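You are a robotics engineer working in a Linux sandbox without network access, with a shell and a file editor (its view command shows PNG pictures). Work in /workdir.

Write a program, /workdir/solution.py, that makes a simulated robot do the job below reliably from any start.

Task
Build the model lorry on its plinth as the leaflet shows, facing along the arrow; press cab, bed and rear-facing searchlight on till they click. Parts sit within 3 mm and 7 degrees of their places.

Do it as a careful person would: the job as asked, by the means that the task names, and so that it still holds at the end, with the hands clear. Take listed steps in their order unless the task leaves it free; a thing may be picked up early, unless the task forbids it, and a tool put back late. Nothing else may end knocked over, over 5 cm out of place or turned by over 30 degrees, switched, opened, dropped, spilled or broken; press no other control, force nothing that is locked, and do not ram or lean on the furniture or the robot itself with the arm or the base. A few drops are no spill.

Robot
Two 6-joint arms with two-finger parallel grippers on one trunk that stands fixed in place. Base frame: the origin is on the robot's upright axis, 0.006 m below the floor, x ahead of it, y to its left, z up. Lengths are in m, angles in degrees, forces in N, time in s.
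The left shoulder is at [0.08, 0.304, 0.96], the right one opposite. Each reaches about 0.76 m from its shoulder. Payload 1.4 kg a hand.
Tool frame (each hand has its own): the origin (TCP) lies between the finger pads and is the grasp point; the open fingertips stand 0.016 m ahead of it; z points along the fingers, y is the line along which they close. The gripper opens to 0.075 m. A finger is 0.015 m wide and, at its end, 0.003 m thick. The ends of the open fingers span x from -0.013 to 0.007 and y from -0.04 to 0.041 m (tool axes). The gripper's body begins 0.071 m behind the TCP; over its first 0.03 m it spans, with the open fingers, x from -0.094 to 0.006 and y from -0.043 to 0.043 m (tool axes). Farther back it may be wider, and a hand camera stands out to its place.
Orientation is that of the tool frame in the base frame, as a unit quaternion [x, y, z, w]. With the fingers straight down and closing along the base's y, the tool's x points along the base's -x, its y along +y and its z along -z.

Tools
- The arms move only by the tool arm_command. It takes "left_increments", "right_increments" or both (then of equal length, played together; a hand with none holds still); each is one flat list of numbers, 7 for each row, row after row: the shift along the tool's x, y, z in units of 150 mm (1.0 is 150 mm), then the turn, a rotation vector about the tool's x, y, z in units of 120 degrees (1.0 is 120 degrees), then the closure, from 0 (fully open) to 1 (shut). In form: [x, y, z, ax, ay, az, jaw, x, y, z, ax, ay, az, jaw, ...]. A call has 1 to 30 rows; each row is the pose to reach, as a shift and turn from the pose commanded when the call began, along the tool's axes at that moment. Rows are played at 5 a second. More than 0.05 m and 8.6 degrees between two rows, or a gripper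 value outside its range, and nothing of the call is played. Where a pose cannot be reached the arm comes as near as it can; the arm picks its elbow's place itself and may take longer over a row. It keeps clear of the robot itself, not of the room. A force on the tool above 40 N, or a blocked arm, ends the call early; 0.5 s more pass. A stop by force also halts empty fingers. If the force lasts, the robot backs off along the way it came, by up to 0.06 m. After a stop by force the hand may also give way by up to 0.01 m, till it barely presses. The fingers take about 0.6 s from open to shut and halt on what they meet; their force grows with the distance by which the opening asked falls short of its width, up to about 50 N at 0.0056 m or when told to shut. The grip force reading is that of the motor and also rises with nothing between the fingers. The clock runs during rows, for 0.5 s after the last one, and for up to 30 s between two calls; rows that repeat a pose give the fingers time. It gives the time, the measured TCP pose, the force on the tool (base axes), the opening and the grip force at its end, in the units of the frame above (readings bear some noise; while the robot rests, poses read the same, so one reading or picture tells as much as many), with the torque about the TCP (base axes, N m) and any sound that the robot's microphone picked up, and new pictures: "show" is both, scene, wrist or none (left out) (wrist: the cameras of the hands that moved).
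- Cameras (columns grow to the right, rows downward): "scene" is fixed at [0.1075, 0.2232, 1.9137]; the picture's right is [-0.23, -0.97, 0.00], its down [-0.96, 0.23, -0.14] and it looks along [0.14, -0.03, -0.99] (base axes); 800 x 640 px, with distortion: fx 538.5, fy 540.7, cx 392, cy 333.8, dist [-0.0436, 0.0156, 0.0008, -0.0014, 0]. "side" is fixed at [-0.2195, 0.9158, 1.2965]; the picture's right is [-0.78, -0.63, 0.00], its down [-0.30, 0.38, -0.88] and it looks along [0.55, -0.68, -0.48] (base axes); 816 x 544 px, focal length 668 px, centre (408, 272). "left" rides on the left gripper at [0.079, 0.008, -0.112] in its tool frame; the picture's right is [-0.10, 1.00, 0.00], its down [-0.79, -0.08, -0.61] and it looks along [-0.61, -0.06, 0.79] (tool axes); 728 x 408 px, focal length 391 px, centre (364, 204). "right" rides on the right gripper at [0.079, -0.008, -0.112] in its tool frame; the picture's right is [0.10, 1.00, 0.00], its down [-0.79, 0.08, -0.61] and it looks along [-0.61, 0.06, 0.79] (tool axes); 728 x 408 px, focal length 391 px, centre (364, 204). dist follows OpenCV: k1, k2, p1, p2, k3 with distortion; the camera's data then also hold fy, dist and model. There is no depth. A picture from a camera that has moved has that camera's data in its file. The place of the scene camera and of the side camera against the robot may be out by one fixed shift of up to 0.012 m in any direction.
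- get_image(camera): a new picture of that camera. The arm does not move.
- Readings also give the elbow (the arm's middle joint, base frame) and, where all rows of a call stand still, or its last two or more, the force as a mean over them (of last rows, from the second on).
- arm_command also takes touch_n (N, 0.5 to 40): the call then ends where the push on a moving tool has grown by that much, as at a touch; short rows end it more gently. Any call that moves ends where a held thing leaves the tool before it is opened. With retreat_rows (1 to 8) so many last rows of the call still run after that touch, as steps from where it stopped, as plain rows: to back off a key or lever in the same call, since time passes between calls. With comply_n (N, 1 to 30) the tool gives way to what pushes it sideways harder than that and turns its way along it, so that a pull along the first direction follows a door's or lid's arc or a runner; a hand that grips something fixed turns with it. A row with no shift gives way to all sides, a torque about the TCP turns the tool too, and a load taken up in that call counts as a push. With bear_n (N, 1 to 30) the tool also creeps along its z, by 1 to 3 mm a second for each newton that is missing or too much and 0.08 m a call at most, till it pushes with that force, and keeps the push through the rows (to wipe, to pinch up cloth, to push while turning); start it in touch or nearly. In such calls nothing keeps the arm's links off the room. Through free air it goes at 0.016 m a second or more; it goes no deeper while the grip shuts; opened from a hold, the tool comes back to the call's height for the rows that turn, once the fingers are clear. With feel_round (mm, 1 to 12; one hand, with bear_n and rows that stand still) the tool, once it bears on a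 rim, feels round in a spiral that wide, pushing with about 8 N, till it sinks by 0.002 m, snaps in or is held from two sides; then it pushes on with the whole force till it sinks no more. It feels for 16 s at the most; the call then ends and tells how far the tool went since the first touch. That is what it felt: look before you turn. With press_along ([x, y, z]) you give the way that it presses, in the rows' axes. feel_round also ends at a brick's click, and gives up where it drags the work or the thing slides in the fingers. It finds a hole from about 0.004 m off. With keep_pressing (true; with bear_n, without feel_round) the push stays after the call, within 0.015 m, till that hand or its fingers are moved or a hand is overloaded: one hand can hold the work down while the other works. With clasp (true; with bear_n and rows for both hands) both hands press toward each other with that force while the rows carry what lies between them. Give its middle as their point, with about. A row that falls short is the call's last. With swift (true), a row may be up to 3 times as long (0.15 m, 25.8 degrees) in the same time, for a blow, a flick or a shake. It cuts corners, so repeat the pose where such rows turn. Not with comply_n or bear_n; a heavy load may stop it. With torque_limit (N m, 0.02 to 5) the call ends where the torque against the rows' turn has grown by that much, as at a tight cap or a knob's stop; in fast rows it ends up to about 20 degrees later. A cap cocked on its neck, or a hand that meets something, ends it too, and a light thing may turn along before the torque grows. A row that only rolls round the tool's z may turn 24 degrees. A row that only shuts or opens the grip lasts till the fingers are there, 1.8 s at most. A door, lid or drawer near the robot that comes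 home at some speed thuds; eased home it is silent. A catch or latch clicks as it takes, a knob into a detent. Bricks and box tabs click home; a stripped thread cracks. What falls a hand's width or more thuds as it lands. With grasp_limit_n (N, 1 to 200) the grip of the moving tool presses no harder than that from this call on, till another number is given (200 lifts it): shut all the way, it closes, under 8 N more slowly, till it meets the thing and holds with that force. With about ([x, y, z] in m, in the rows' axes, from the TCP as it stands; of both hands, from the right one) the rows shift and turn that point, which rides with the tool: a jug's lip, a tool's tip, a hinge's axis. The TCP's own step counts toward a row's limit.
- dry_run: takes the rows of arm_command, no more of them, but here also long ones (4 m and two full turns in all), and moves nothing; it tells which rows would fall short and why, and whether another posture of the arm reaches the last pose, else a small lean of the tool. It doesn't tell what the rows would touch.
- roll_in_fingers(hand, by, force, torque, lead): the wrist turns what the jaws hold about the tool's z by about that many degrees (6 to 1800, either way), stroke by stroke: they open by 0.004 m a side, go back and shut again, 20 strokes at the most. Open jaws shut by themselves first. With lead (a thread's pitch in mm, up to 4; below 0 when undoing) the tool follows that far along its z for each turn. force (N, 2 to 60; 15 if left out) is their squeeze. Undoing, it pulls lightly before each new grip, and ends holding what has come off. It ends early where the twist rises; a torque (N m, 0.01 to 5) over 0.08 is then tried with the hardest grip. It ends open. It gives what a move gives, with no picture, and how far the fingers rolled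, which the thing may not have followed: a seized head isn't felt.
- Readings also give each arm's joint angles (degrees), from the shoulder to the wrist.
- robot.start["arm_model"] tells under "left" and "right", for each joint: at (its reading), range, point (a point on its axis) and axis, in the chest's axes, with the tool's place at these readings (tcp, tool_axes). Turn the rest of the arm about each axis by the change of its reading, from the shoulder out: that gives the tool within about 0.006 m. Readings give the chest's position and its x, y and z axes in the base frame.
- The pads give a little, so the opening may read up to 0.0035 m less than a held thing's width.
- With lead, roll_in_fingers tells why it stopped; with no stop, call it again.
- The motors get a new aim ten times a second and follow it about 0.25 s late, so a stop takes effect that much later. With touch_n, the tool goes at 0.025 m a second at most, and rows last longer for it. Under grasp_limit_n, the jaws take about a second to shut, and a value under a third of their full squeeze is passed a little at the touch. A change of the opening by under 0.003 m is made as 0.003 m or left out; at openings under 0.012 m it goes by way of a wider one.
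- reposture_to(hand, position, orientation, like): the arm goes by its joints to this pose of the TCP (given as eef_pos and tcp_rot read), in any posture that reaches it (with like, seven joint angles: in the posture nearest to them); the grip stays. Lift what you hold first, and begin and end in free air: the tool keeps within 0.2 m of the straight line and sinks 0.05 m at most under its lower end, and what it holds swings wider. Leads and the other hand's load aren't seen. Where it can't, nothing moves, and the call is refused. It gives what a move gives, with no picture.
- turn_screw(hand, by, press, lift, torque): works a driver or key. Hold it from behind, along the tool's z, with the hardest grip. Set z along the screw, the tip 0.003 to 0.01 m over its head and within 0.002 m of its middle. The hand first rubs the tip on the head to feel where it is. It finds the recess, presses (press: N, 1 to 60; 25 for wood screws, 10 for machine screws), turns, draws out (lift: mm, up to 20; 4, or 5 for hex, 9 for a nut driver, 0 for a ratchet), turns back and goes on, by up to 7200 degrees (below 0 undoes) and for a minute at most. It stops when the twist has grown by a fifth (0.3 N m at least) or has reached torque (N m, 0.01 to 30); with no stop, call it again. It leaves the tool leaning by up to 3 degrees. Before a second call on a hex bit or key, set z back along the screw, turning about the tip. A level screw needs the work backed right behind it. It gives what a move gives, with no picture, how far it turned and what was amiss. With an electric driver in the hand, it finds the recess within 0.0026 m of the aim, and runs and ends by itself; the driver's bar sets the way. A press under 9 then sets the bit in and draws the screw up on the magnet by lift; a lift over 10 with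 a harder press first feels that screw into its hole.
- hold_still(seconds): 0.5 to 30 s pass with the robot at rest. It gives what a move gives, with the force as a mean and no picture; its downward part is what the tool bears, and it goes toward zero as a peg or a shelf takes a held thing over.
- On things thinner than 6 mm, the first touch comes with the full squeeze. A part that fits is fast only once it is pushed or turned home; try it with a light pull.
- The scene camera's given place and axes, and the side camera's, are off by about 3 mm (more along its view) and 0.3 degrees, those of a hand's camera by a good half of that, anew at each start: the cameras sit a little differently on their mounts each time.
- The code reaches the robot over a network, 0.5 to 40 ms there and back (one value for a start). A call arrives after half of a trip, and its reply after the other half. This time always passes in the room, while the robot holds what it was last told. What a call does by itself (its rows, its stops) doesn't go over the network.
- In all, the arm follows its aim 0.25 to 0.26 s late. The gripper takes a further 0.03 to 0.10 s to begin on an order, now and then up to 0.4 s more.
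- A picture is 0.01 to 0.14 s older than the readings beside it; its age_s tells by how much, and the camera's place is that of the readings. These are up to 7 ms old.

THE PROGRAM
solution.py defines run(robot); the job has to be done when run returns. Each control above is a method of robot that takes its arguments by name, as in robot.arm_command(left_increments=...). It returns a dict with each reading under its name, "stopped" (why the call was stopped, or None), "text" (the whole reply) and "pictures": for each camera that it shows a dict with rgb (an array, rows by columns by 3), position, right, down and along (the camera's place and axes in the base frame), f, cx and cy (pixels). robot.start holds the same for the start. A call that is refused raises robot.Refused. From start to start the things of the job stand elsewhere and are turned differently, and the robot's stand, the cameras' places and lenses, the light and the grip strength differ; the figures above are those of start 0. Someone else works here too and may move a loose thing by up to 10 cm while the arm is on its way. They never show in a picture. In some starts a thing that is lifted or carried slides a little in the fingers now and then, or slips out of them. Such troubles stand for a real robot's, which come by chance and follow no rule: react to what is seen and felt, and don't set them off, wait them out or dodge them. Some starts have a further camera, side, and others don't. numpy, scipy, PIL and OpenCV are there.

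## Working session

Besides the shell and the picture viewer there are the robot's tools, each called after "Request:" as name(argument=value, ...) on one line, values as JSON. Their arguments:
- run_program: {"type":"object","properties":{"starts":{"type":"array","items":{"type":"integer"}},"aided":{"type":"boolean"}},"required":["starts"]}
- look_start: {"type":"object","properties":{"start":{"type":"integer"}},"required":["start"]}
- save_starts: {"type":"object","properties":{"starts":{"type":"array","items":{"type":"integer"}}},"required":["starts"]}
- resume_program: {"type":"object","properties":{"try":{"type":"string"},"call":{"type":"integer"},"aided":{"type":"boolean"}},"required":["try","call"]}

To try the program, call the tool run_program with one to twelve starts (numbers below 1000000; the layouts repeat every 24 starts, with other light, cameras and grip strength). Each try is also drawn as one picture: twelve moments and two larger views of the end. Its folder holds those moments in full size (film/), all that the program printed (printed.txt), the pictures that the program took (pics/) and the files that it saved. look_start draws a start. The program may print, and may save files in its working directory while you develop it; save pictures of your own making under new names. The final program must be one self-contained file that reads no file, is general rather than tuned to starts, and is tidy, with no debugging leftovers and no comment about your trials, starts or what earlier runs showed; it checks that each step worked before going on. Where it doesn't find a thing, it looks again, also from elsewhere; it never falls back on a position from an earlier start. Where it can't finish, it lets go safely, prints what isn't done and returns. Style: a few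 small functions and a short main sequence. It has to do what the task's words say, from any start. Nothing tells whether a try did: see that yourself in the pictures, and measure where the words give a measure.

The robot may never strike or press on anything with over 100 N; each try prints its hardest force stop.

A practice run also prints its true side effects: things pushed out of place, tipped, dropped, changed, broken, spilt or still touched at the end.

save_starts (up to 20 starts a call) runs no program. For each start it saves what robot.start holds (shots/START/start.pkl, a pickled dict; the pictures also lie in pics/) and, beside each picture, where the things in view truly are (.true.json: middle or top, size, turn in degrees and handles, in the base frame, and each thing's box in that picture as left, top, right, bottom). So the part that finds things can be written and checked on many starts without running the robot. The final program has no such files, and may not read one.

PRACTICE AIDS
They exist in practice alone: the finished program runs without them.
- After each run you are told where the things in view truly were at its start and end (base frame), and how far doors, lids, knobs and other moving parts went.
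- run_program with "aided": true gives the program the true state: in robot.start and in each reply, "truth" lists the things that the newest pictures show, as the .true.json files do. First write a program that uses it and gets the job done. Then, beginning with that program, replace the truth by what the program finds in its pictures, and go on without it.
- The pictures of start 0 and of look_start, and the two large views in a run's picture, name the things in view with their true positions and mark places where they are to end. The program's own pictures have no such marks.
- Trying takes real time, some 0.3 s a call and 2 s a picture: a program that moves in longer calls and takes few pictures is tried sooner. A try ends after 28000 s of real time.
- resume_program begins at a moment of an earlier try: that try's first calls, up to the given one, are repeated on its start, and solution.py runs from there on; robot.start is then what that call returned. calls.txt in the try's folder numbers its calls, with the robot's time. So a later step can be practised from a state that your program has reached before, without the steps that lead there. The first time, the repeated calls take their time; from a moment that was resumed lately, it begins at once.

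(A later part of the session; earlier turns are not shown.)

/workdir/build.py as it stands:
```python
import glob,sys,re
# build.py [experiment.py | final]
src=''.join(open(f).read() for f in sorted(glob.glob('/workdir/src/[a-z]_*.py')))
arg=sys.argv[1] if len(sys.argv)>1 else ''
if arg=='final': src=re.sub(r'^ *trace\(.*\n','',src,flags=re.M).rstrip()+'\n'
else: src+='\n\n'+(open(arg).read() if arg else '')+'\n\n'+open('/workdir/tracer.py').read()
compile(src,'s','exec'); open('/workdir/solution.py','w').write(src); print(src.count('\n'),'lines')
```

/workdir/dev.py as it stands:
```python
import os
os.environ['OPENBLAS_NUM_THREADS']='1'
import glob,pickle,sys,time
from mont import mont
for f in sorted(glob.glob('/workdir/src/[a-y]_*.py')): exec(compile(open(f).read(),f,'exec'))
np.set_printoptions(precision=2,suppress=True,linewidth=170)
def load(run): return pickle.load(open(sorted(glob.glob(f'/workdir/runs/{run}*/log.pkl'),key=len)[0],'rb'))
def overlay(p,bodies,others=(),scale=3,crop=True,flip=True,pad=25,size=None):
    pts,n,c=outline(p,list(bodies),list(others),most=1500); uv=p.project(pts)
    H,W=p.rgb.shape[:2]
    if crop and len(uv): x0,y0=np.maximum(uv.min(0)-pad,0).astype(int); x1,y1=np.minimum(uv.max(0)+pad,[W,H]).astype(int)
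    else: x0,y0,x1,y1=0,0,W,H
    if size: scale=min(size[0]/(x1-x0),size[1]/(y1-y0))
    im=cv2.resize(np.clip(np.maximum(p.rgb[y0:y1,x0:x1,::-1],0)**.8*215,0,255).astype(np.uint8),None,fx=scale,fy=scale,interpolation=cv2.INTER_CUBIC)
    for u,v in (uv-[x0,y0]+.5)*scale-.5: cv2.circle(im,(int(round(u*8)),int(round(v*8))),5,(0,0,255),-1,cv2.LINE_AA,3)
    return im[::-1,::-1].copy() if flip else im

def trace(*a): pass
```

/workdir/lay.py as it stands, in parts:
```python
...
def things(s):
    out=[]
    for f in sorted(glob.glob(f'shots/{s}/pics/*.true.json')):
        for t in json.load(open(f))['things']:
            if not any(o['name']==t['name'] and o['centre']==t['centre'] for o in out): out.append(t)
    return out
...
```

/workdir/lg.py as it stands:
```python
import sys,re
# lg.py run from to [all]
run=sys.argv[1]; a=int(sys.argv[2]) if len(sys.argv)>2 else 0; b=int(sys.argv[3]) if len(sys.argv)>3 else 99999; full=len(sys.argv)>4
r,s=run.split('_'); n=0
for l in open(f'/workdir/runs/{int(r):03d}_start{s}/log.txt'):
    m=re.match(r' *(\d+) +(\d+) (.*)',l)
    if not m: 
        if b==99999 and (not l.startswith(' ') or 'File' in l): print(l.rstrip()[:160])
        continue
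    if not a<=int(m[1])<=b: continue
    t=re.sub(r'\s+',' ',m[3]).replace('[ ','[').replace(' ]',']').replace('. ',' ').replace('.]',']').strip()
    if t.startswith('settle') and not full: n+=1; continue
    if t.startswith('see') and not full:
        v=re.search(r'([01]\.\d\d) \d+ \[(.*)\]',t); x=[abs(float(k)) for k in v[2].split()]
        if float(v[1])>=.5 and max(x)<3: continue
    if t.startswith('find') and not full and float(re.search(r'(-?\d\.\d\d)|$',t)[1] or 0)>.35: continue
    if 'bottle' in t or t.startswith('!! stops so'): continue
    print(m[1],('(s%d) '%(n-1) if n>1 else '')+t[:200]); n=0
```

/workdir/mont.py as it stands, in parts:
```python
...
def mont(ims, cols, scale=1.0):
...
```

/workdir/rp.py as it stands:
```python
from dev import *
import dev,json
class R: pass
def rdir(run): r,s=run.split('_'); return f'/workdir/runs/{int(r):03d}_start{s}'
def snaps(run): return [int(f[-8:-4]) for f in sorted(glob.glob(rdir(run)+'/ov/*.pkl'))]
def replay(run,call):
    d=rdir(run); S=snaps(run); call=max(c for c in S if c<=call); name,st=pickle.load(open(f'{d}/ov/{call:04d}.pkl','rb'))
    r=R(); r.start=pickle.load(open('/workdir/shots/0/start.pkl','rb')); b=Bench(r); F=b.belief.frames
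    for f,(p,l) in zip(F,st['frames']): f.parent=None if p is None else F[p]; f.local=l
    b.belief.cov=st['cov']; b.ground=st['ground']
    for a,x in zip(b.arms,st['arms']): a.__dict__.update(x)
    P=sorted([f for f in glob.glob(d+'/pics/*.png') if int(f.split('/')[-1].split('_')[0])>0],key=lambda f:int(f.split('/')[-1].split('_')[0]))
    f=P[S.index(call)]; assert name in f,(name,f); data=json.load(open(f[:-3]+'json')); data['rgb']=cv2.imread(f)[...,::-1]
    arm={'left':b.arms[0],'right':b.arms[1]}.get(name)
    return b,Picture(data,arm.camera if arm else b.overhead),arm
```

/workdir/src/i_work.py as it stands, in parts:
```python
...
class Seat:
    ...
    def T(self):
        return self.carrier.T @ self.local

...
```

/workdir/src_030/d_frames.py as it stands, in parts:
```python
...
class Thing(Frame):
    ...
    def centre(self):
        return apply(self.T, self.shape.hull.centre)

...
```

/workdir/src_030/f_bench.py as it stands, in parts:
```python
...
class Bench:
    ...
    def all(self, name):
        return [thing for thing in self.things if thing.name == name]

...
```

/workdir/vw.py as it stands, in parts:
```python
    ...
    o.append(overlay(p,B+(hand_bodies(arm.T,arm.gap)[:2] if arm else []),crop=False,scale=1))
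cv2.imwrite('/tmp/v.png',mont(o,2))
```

```bash
cd /workdir && cat lay.py; cat > stand2.py <<'E'
from lay import things
import numpy as np,glob,re
def P(s): return {x['name']:(np.array(x['centre'])*1000,x['yaw']) for x in things(s) if x['name'] not in('wheel axle','side board')}
S=sorted(int(d.split('/')[1]) for d in glob.glob('shots/*')); V=[]
for L in range(24):
    a=P(L); o={}
    for s in S:
        if s%24==L:
            b=P(s); k=[n for n in a if n in b and n not in('leaflet','paint bottle','slotted block')]; d=np.r_[np.mean([b[n][0]-a[n][0] for n in k],0)[:2],(b['lorry chassis'][1]-a['lorry chassis'][1]+180)%360-180]
            far=max(min(np.hypot(x['centre'][0]*1000-60,x['centre'][1]*1000-y) for y in(300,-300)) for x in things(s) if x['name'] not in('leaflet','paint bottle'))
            key=next((q for q in o if np.abs(d-q[:3]).max()<4),tuple(d.round().astype(int).tolist())+(far,)); o.setdefault(key,[]).append(s)
    print(L,*['%d,%d,%d°,r%d:%dx(%d)'%(*k,len(v),v[0]) for k,v in o.items()]); V+=[v[0] for v in o.values()]
print(len(S),len(V)); open('variants.txt','w').write(' '.join(map(str,V)))
E
python3 stand2.py; du -sh shots runs; df -h . | tail -1
```

```text
import json,glob,pickle,numpy as np
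def things(s):
    out=[]
    for f in sorted(glob.glob(f'shots/{s}/pics/*.true.json')):
        for t in json.load(open(f))['things']:
            if not any(o['name']==t['name'] and o['centre']==t['centre'] for o in out): out.append(t)
    return out
if __name__=='__main__':
  names=['lorry chassis','model radiator','lorry bonnet','spare wheel','lorry cab','lorry bed','searchlight','slotted block','leaflet']
  print(names)
  for s in range(24):
    T=things(s)
    row=[]
    for n in names:
        t=[t for t in T if t['name']==n]
        if not t: row.append('-'); continue
        t=t[0]
        row.append('%d,%d,%d'%(t['centre'][0]*100,t['centre'][1]*100,t['yaw'])+(('t%d'%t['tilt']) if t['tilt']>3 else ''))
    print(s,'z%.3f'%[t for t in T if t['name']=='wheel axle'][0]['foot_top_z'][0],' | '.join(row))
  import collections
  sz=collections.defaultdict(set)
  for s in range(24):
    for t in things(s): sz[t['name']].add(tuple(t['size']))
  print(dict(sz))
0 0,0,0°,r583:6x(0)
1 0,0,0°,r529:6x(1)
2 0,0,0°,r546:5x(2) 53,-47,0°,r611:1x(1010)
3 0,0,0°,r689:6x(3) 63,-145,0°,r709:1x(27)
4 0,0,0°,r693:7x(4)
5 0,0,0°,r660:5x(5) 27,148,1°,r701:2x(1013)
6 0,0,0°,r634:7x(6)
7 0,0,0°,r680:1x(7) -155,-33,0°,r525:4x(103) -160,-83,0°,r525:2x(1063)
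8 0,0,0°,r576:5x(8) 57,42,0°,r639:2x(104)
9 0,0,0°,r619:7x(9)
10 0,0,0°,r599:6x(10) 123,-132,0°,r691:1x(1018)
11 0,0,0°,r485:2x(11) 0,50,0°,r504:4x(107) 50,0,-1°,r535:1x(1067)
12 0,0,0°,r678:7x(12)
13 0,0,0°,r636:3x(13) -94,-106,0°,r551:3x(109) 47,53,0°,r685:1x(133)
14 0,0,0°,r557:6x(14) 50,7,0°,r607:1x(1046)
15 0,0,0°,r574:7x(15)
16 0,0,0°,r547:6x(16) 50,1,0°,r596:2x(40)
17 0,0,0°,r612:7x(17)
18 0,0,0°,r633:7x(18)
19 0,0,0°,r644:7x(19)
20 0,0,0°,r534:2x(20) -58,244,0°,r521:4x(116)
21 0,0,0°,r576:4x(21) -96,58,0°,r495:3x(45)
22 0,0,0°,r637:5x(22) 13,48,0°,r652:1x(118)
23 0,0,0°,r574:6x(23) 153,-40,0°,r730:1x(1079)
164 41
1.1G	shots
17G	runs
/dev/vda        252G   20G   62G  24% /
```

Request:
save_starts(starts=[54,55,59,63,64,65,66,67,68,69,70,71,72,73,74,75,76,77,78,79])

```text
shots/54: start.pkl, pics/000_scene.true.json, pics/000_right.true.json, pics/000_left.true.json, pics/000_side.true.json
shots/55: start.pkl, pics/000_scene.true.json, pics/000_right.true.json, pics/000_left.true.json, pics/000_side.true.json
shots/59: start.pkl, pics/000_scene.true.json, pics/000_right.true.json, pics/000_left.true.json, pics/000_side.true.json
shots/63: start.pkl, pics/000_scene.true.json, pics/000_right.true.json, pics/000_left.true.json, pics/000_side.true.json
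shots/64: start.pkl, pics/000_scene.true.json, pics/000_right.true.json, pics/000_left.true.json, pics/000_side.true.json
shots/65: start.pkl, pics/000_scene.true.json, pics/000_right.true.json, pics/000_left.true.json, pics/000_side.true.json
shots/66: start.pkl, pics/000_scene.true.json, pics/000_right.true.json, pics/000_left.true.json, pics/000_side.true.json
shots/67: start.pkl, pics/000_scene.true.json, pics/000_right.true.json, pics/000_left.true.json, pics/000_side.true.json
shots/68: start.pkl, pics/000_scene.true.json, pics/000_right.true.json, pics/000_left.true.json, pics/000_side.true.json
shots/69: start.pkl, pics/000_scene.true.json, pics/000_right.true.json, pics/000_left.true.json, pics/000_side.true.json
shots/70: start.pkl, pics/000_scene.true.json, pics/000_right.true.json, pics/000_left.true.json, pics/000_side.true.json
shots/71: start.pkl, pics/000_scene.true.json, pics/000_right.true.json, pics/000_left.true.json, pics/000_side.true.json
shots/72: start.pkl, pics/000_scene.true.json, pics/000_right.true.json, pics/000_left.true.json, pics/000_side.true.json
shots/73: start.pkl, pics/000_scene.true.json, pics/000_right.true.json, pics/000_left.true.json, pics/000_side.true.json
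shots/74: start.pkl, pics/000_scene.true.json, pics/000_right.true.json, pics/000_left.true.json, pics/000_side.true.json
shots/75: start.pkl, pics/000_scene.true.json, pics/000_right.true.json, pics/000_left.true.json, pics/000_side.true.json
shots/76: start.pkl, pics/000_scene.true.json, pics/000_right.true.json, pics/000_left.true.json, pics/000_side.true.json
shots/77: start.pkl, pics/000_scene.true.json, pics/000_right.true.json, pics/000_left.true.json, pics/000_side.true.json
shots/78: start.pkl, pics/000_scene.true.json, pics/000_right.true.json, pics/000_left.true.json, pics/000_side.true.json
shots/79: start.pkl, pics/000_scene.true.json, pics/000_right.true.json, pics/000_left.true.json, pics/000_side.true.json
```

Request:
save_starts(starts=[80,81,82,83,84,85,86,87,88,89,90,91,92,93,94,95,96,97,98,99])

```text
shots/80: start.pkl, pics/000_scene.true.json, pics/000_right.true.json, pics/000_left.true.json, pics/000_side.true.json
shots/81: start.pkl, pics/000_scene.true.json, pics/000_right.true.json, pics/000_left.true.json, pics/000_side.true.json
shots/82: start.pkl, pics/000_scene.true.json, pics/000_right.true.json, pics/000_left.true.json, pics/000_side.true.json
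shots/83: start.pkl, pics/000_scene.true.json, pics/000_right.true.json, pics/000_left.true.json, pics/000_side.true.json
shots/84: start.pkl, pics/000_scene.true.json, pics/000_right.true.json, pics/000_left.true.json, pics/000_side.true.json
shots/85: start.pkl, pics/000_scene.true.json, pics/000_right.true.json, pics/000_left.true.json, pics/000_side.true.json
shots/86: start.pkl, pics/000_scene.true.json, pics/000_right.true.json, pics/000_left.true.json, pics/000_side.true.json
shots/87: start.pkl, pics/000_scene.true.json, pics/000_right.true.json, pics/000_left.true.json, pics/000_side.true.json
shots/88: start.pkl, pics/000_scene.true.json, pics/000_right.true.json, pics/000_left.true.json, pics/000_side.true.json
shots/89: start.pkl, pics/000_scene.true.json, pics/000_right.true.json, pics/000_left.true.json, pics/000_side.true.json
shots/90: start.pkl, pics/000_scene.true.json, pics/000_right.true.json, pics/000_left.true.json, pics/000_side.true.json
shots/91: start.pkl, pics/000_scene.true.json, pics/000_right.true.json, pics/000_left.true.json, pics/000_side.true.json
shots/92: start.pkl, pics/000_scene.true.json, pics/000_right.true.json, pics/000_left.true.json, pics/000_side.true.json
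shots/93: start.pkl, pics/000_scene.true.json, pics/000_right.true.json, pics/000_left.true.json, pics/000_side.true.json
shots/94: start.pkl, pics/000_scene.true.json, pics/000_right.true.json, pics/000_left.true.json, pics/000_side.true.json
shots/95: start.pkl, pics/000_scene.true.json, pics/000_right.true.json, pics/000_left.true.json, pics/000_side.true.json
shots/96: start.pkl, pics/000_scene.true.json, pics/000_right.true.json, pics/000_left.true.json, pics/000_side.true.json
shots/97: start.pkl, pics/000_scene.true.json, pics/000_right.true.json, pics/000_left.true.json, pics/000_side.true.json
shots/98: start.pkl, pics/000_scene.true.json, pics/000_right.true.json, pics/000_left.true.json, pics/000_side.true.json
shots/99: start.pkl, pics/000_scene.true.json, pics/000_right.true.json, pics/000_left.true.json, pics/000_side.true.json
```

Request:
save_starts(starts=[140,141,142,143,144,145,146,147,148,149,150,151,152,153,154,155,156,157,158,159])

```text
shots/140: start.pkl, pics/000_scene.true.json, pics/000_right.true.json, pics/000_left.true.json, pics/000_side.true.json
shots/141: start.pkl, pics/000_scene.true.json, pics/000_right.true.json, pics/000_left.true.json, pics/000_side.true.json
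shots/142: start.pkl, pics/000_scene.true.json, pics/000_right.true.json, pics/000_left.true.json, pics/000_side.true.json
shots/143: start.pkl, pics/000_scene.true.json, pics/000_right.true.json, pics/000_left.true.json, pics/000_side.true.json
shots/144: start.pkl, pics/000_scene.true.json, pics/000_right.true.json, pics/000_left.true.json, pics/000_side.true.json
shots/145: start.pkl, pics/000_scene.true.json, pics/000_right.true.json, pics/000_left.true.json, pics/000_side.true.json
shots/146: start.pkl, pics/000_scene.true.json, pics/000_right.true.json, pics/000_left.true.json, pics/000_side.true.json
shots/147: start.pkl, pics/000_scene.true.json, pics/000_right.true.json, pics/000_left.true.json, pics/000_side.true.json
shots/148: start.pkl, pics/000_scene.true.json, pics/000_right.true.json, pics/000_left.true.json, pics/000_side.true.json
shots/149: start.pkl, pics/000_scene.true.json, pics/000_right.true.json, pics/000_left.true.json, pics/000_side.true.json
shots/150: start.pkl, pics/000_scene.true.json, pics/000_right.true.json, pics/000_left.true.json, pics/000_side.true.json
shots/151: start.pkl, pics/000_scene.true.json, pics/000_right.true.json, pics/000_left.true.json, pics/000_side.true.json
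shots/152: start.pkl, pics/000_scene.true.json, pics/000_right.true.json, pics/000_left.true.json, pics/000_side.true.json
shots/153: start.pkl, pics/000_scene.true.json, pics/000_right.true.json, pics/000_left.true.json, pics/000_side.true.json
shots/154: start.pkl, pics/000_scene.true.json, pics/000_right.true.json, pics/000_left.true.json, pics/000_side.true.json
shots/155: start.pkl, pics/000_scene.true.json, pics/000_right.true.json, pics/000_left.true.json, pics/000_side.true.json
shots/156: start.pkl, pics/000_scene.true.json, pics/000_right.true.json, pics/000_left.true.json, pics/000_side.true.json
shots/157: start.pkl, pics/000_scene.true.json, pics/000_right.true.json, pics/000_left.true.json, pics/000_side.true.json
shots/158: start.pkl, pics/000_scene.true.json, pics/000_right.true.json, pics/000_left.true.json, pics/000_side.true.json
shots/159: start.pkl, pics/000_scene.true.json, pics/000_right.true.json, pics/000_left.true.json, pics/000_side.true.json
```

Request:
save_starts(starts=[160,161,162,163,164,165,166,167,168,169,170,171,172,173,174,175,176,177,178,179])

```text
shots/160: start.pkl, pics/000_scene.true.json, pics/000_right.true.json, pics/000_left.true.json, pics/000_side.true.json
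shots/161: start.pkl, pics/000_scene.true.json, pics/000_right.true.json, pics/000_left.true.json, pics/000_side.true.json
shots/162: start.pkl, pics/000_scene.true.json, pics/000_right.true.json, pics/000_left.true.json, pics/000_side.true.json
shots/163: start.pkl, pics/000_scene.true.json, pics/000_right.true.json, pics/000_left.true.json, pics/000_side.true.json
shots/164: start.pkl, pics/000_scene.true.json, pics/000_right.true.json, pics/000_left.true.json, pics/000_side.true.json
shots/165: start.pkl, pics/000_scene.true.json, pics/000_right.true.json, pics/000_left.true.json, pics/000_side.true.json
shots/166: start.pkl, pics/000_scene.true.json, pics/000_right.true.json, pics/000_left.true.json, pics/000_side.true.json
shots/167: start.pkl, pics/000_scene.true.json, pics/000_right.true.json, pics/000_left.true.json, pics/000_side.true.json
shots/168: start.pkl, pics/000_scene.true.json, pics/000_right.true.json, pics/000_left.true.json, pics/000_side.true.json
shots/169: start.pkl, pics/000_scene.true.json, pics/000_right.true.json, pics/000_left.true.json, pics/000_side.true.json
shots/170: start.pkl, pics/000_scene.true.json, pics/000_right.true.json, pics/000_left.true.json, pics/000_side.true.json
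shots/171: start.pkl, pics/000_scene.true.json, pics/000_right.true.json, pics/000_left.true.json, pics/000_side.true.json
shots/172: start.pkl, pics/000_scene.true.json, pics/000_right.true.json, pics/000_left.true.json, pics/000_side.true.json
shots/173: start.pkl, pics/000_scene.true.json, pics/000_right.true.json, pics/000_left.true.json, pics/000_side.true.json
shots/174: start.pkl, pics/000_scene.true.json, pics/000_right.true.json, pics/000_left.true.json, pics/000_side.true.json
shots/175: start.pkl, pics/000_scene.true.json, pics/000_right.true.json, pics/000_left.true.json, pics/000_side.true.json
shots/176: start.pkl, pics/000_scene.true.json, pics/000_right.true.json, pics/000_left.true.json, pics/000_side.true.json
shots/177: start.pkl, pics/000_scene.true.json, pics/000_right.true.json, pics/000_left.true.json, pics/000_side.true.json
shots/178: start.pkl, pics/000_scene.true.json, pics/000_right.true.json, pics/000_left.true.json, pics/000_side.true.json
shots/179: start.pkl, pics/000_scene.true.json, pics/000_right.true.json, pics/000_left.true.json, pics/000_side.true.json
```

Request:
save_starts(starts=[180,181,182,183,184,185,186,187,188,189,190,191,192,193,194,195,196,197,198,199])

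```text
shots/180: start.pkl, pics/000_scene.true.json, pics/000_right.true.json, pics/000_left.true.json, pics/000_side.true.json
shots/181: start.pkl, pics/000_scene.true.json, pics/000_right.true.json, pics/000_left.true.json, pics/000_side.true.json
shots/182: start.pkl, pics/000_scene.true.json, pics/000_right.true.json, pics/000_left.true.json, pics/000_side.true.json
shots/183: start.pkl, pics/000_scene.true.json, pics/000_right.true.json, pics/000_left.true.json, pics/000_side.true.json
shots/184: start.pkl, pics/000_scene.true.json, pics/000_right.true.json, pics/000_left.true.json, pics/000_side.true.json
shots/185: start.pkl, pics/000_scene.true.json, pics/000_right.true.json, pics/000_left.true.json, pics/000_side.true.json
shots/186: start.pkl, pics/000_scene.true.json, pics/000_right.true.json, pics/000_left.true.json, pics/000_side.true.json
shots/187: start.pkl, pics/000_scene.true.json, pics/000_right.true.json, pics/000_left.true.json, pics/000_side.true.json
shots/188: start.pkl, pics/000_scene.true.json, pics/000_right.true.json, pics/000_left.true.json, pics/000_side.true.json
shots/189: start.pkl, pics/000_scene.true.json, pics/000_right.true.json, pics/000_left.true.json, pics/000_side.true.json
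shots/190: start.pkl, pics/000_scene.true.json, pics/000_right.true.json, pics/000_left.true.json, pics/000_side.true.json
shots/191: start.pkl, pics/000_scene.true.json, pics/000_right.true.json, pics/000_left.true.json, pics/000_side.true.json
shots/192: start.pkl, pics/000_scene.true.json, pics/000_right.true.json, pics/000_left.true.json, pics/000_side.true.json
shots/193: start.pkl, pics/000_scene.true.json, pics/000_right.true.json, pics/000_left.true.json, pics/000_side.true.json
shots/194: start.pkl, pics/000_scene.true.json, pics/000_right.true.json, pics/000_left.true.json, pics/000_side.true.json
shots/195: start.pkl, pics/000_scene.true.json, pics/000_right.true.json, pics/000_left.true.json, pics/000_side.true.json
shots/196: start.pkl, pics/000_scene.true.json, pics/000_right.true.json, pics/000_left.true.json, pics/000_side.true.json
shots/197: start.pkl, pics/000_scene.true.json, pics/000_right.true.json, pics/000_left.true.json, pics/000_side.true.json
shots/198: start.pkl, pics/000_scene.true.json, pics/000_right.true.json, pics/000_left.true.json, pics/000_side.true.json
shots/199: start.pkl, pics/000_scene.true.json, pics/000_right.true.json, pics/000_left.true.json, pics/000_side.true.json
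```

```bash
cd /workdir && python3 stand2.py
```

```text
0 0,0,0°,r583:11x(0)
1 0,0,0°,r529:8x(1) -4,50,0°,r529:2x(73) 43,103,0°,r583:1x(169)
2 0,0,0°,r546:9x(2) 53,-47,0°,r611:2x(98)
3 0,0,0°,r689:10x(3) 63,-145,0°,r709:2x(27)
4 0,0,0°,r693:11x(4)
5 0,0,0°,r660:7x(5) 28,148,0°,r701:3x(77) 9,49,0°,r670:1x(173)
6 0,0,0°,r634:10x(6) -14,14,-45°,r913:2x(54)
7 0,0,0°,r680:1x(7) -155,-33,0°,r525:7x(55) -160,-83,0°,r525:3x(79) -111,-88,0°,r574:1x(175)
8 0,0,0°,r576:7x(8) 57,42,0°,r639:3x(104)
9 0,0,0°,r619:10x(9)
10 0,0,0°,r599:8x(10) 107,-34,0°,r692:1x(82) 123,-132,0°,r691:1x(1018)
11 0,0,0°,r485:2x(11) 0,50,-1°,r504:8x(59) 50,0,-1°,r535:1x(1067)
12 0,0,0°,r678:9x(12) -5,-50,0°,r675:1x(156)
13 0,0,0°,r636:6x(13) -94,-106,0°,r551:3x(109) 47,53,0°,r685:1x(133)
14 0,0,0°,r557:9x(14) 50,7,0°,r607:1x(1046)
15 0,0,0°,r574:10x(15) 113,85,0°,r670:1x(159)
16 0,0,0°,r547:9x(16) 50,1,0°,r596:3x(40)
17 0,0,0°,r612:11x(17)
18 0,0,0°,r633:11x(18)
19 0,0,0°,r644:11x(19)
20 0,0,0°,r534:3x(20) 1,57,-45°,r756:1x(92) -58,244,0°,r521:7x(116)
21 0,0,0°,r576:7x(21) -96,58,0°,r495:3x(45) -46,54,0°,r542:2x(69)
22 0,0,0°,r637:8x(22) 13,48,0°,r652:3x(118)
23 0,0,0°,r574:9x(23) 153,-40,0°,r730:3x(167)
264 51
```

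```bash
cd /workdir && python3 build.py && cat > /tmp/x.py <<'E'
from rp import *
ims=[]
for c in (45,65,69):
    b,p,a=replay('31_54',c); A=[t for t in b.all('axle') if t.parent]; print(c,[t.centre.round() for t in A], b['leaflet'].parent is not None, b['leaflet'].centre.round(), b['leaflet'].T[:3,1])
    ims.append(overlay(p,[(t.shape,t.T) for t in A+[b['leaflet']]],[],size=(480,400),pad=60,flip=a is not None))
cv2.imwrite('/tmp/v.png',mont(ims,3))
E
python3 - < /tmp/x.py; grep -E "find" runs/031_start54/log.txt | head -14 | cut -c1-120
```

```text
2256 lines
45 [array([737., 179., 768.]), array([839., 138., 768.])] True [ 839. -125.  876.] [ 0.55  0.84 -0.04]
65 [array([737., 178., 769.]), array([839., 138., 769.])] True [ 840. -125.  876.] [ 0.55  0.84 -0.04]
69 [array([737., 178., 769.]), array([839., 138., 769.]), array([772., 156., 769.])] True [ 840. -125.  876.] [ 0.55  0.84 -0.04]
   4   15   find s plinth 0.67 0.52 0.14 [586.2 -16.6 752.7] [-0. -0.  1.]
   4   23   find s leaflet 0.60 0.11 0.11 [777.5 -89.4 742.2] [ 0.8 -0.   0.5]
   4   26   find s paint bottle 0.30 0.30 0.30 [ 539.7 -638.5  740.1] [-0.  0.  1.]
   4   29   find s chassis 0.70 0.21 0.12 [664.  330.5 765.8] [0. 0. 1.]
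   4   32   find s bed 0.52 0.32 0.20 [ 259.6 -144.6  740.1] [-0. -0.  1.]
   4   34   find s slotted block 0.50 0.40 0.15 [ 574.1 -310.4  740.2] [0. 0. 1.]
   4   36   find s cab 0.56 0.37 0.34 [ 378.2 -196.7  763.1] [-1.  -0.   0.1]
   4   39   find s spare wheel 0.64 0.64 0.64 [503.1  55.1 746.8] [ 0. -0.  1.]
   4   40   find s axle 0.69 0.68 0.66 [745.9 174.4 760.8] [ 0. -0.  1.]
   4   41   find s axle 0.66 0.64 0.13 [847.5 133.2 760.3] [ 0. -0.  1.]
   4   42   find s axle 0.13 0.13 0.13 [156.2 232.6 761.3] [0. 0. 1.]
   4   43   find s bonnet 0.58 0.55 0.33 [ 220.5 -284.9  740. ] [-0. -0.  1.]
   4   44   find s radiator 0.53 0.29 0.14 [ 296.6 -324.2  740.3] [ 0. -0.  1.]
   4   45   find s searchlight 0.33 0.18 0.15 [ 472.  -351.6  752.4] [-1.  -0.   0.1]
```

View /tmp/v.png

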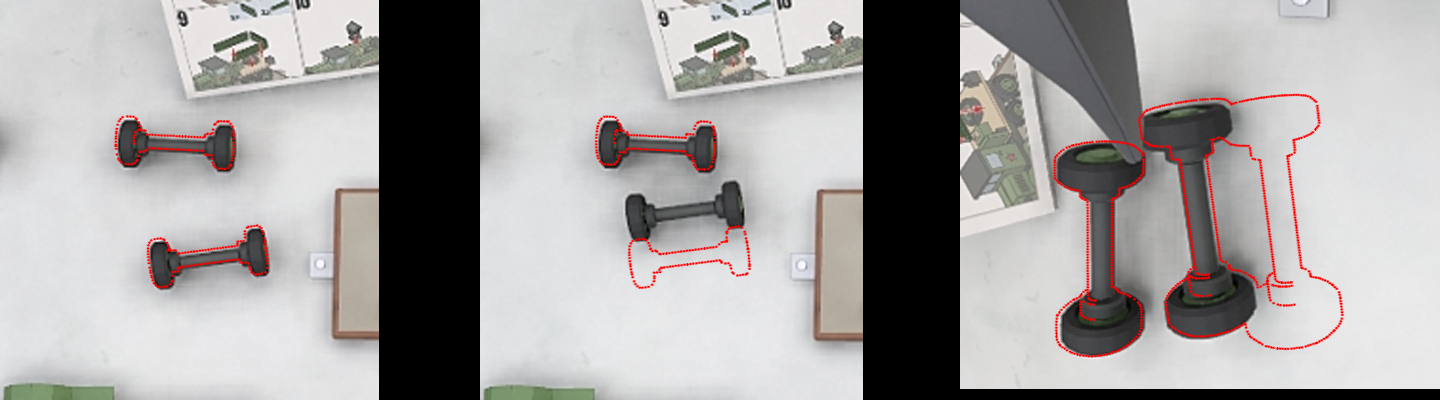

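```bash
cd /workdir && python3 lg.py 31_60 1025 1076 | cut -c1-150; echo; python3 lg.py 31_56 846 900 | cut -c1-150; echo; python3 lg.py 31_62 953 1200 | grep -vE "doubted|find|see " | cut -c1-150 | head -30
```

```text
1025 TROUBLE the held thing left the tool
1037 find r searchlight 0.23 0.22 0.21 [553.3 -283.4 760.2] [1 -0 0.3]
1037 see r searchlight 0.48 209 [5.7 -1.8 -0.4 -0.8 1.4 7.5]
1037 TROUBLE no way to bring the searchlight to its place
1047 see r searchlight 0.46 229 [0.1 -0.2 -0.3 -0.2 0.3 -0.2]
1047 PLAN searchlight 39.0 [('r', 42, 60), ('r', 42, 8)]
1054 (s3) see r searchlight 0.49 310 [-0 0.2 -0.3 -0.2 0.1 -0]
1058 (s2) see r searchlight 0.42 404 [0.1 -0.1 -0.5 -0 0 0]
1063 (s3) gripped 41.5 42 [2.3 1.5 1.7 0.1 0.1 -0.2]
1069 see r searchlight 0.41 590 [0.1 -0 0.1 -0.2 -0.1 0]
1070 !! stopped in row 15 (right hand): the force on the tool passed its limit at 41 N (the readings are from after the stop); the commanded pose is n
1070 TROUBLE the right arm was stopped: stopped in row 15 (right hand): the force on the tool passed its limit at 41 N (the readings are from after th
1075 TROUBLE no place to put the searchlight down

846 TROUBLE the held thing left the tool
861 PLAN tail board 32.0 [('r', 28, 45), ('l', 5, 68), ('l', 5, 50)]
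870 (s3) !! stopped in row 1 (right hand): the force on the tool passed its limit at 40 N (the readings are from after the stop); the commanded pose i
870 TROUBLE the right arm was stopped: stopped in row 1 (right hand): the force on the tool passed its limit at 40 N (the readings are from after the 
887 !! dry right hand would fall short: row 3 (row 3: joint 4 at its end (1 is at the shoulder); short by 0.007 m and 0.0 degrees; another posture of 
887 !! dry right hand would fall short: row 9, 10, 11 (row 9: joint 4 at its end (1 is at the shoulder); short by 0.017 m and 1.0 degrees; another pos
887 !! dry right hand would fall short: row 7, 8 (row 7: joint 4 at its end (1 is at the shoulder); short by 0.015 m and 3.0 degrees; another posture 
887 !! dry right hand would fall short: row 5, 6 (row 5: joint 4 at its end (1 is at the shoulder); short by 0.013 m and 1.0 degrees; another posture 
887 TROUBLE the right arm would not get there

953 TROUBLE the held thing left the tool
968 PLAN tail board 36.2 [('r', 28, 35), ('l', 5, 41), ('l', 5, 60)]
988 (s9) !! stopped in row 4 (right hand): the force on the tool passed its limit at 40 N (the readings are from after the stop); the commanded pose i
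988 TROUBLE the right arm was stopped: stopped in row 4 (right hand): the force on the tool passed its limit at 40 N (the readings are from after the 
1005 PLAN tail board 35.9 [('r', 28, 35), ('l', 5, 41), ('l', 5, 60)]
1029 (s9) TROUBLE the fingers do not get round the tail board
1044 PLAN tail board 35.5 [('r', 28, 35), ('l', 5, 41), ('l', 5, 60)]
1069 (s14) TROUBLE the fingers do not get round the tail board
1086 TROUBLE no way to bring the tail board to its place
1100 PLAN tail board 36.4 [('r', 28, 35), ('l', 5, 41), ('l', 5, 60)]
1128 (s19) TROUBLE the fingers do not get round the tail board
1147 PLAN tail board 34.5 [('r', 28, 35), ('l', 5, 41), ('l', 5, 60)]
1176 (s19) TROUBLE the fingers do not get round the tail board
1195 PLAN tail board 41.2 [('r', 28, 35), ('l', 5, 41), ('l', 5, 60)]
1198 TROUBLE the tail board is not where it was
```

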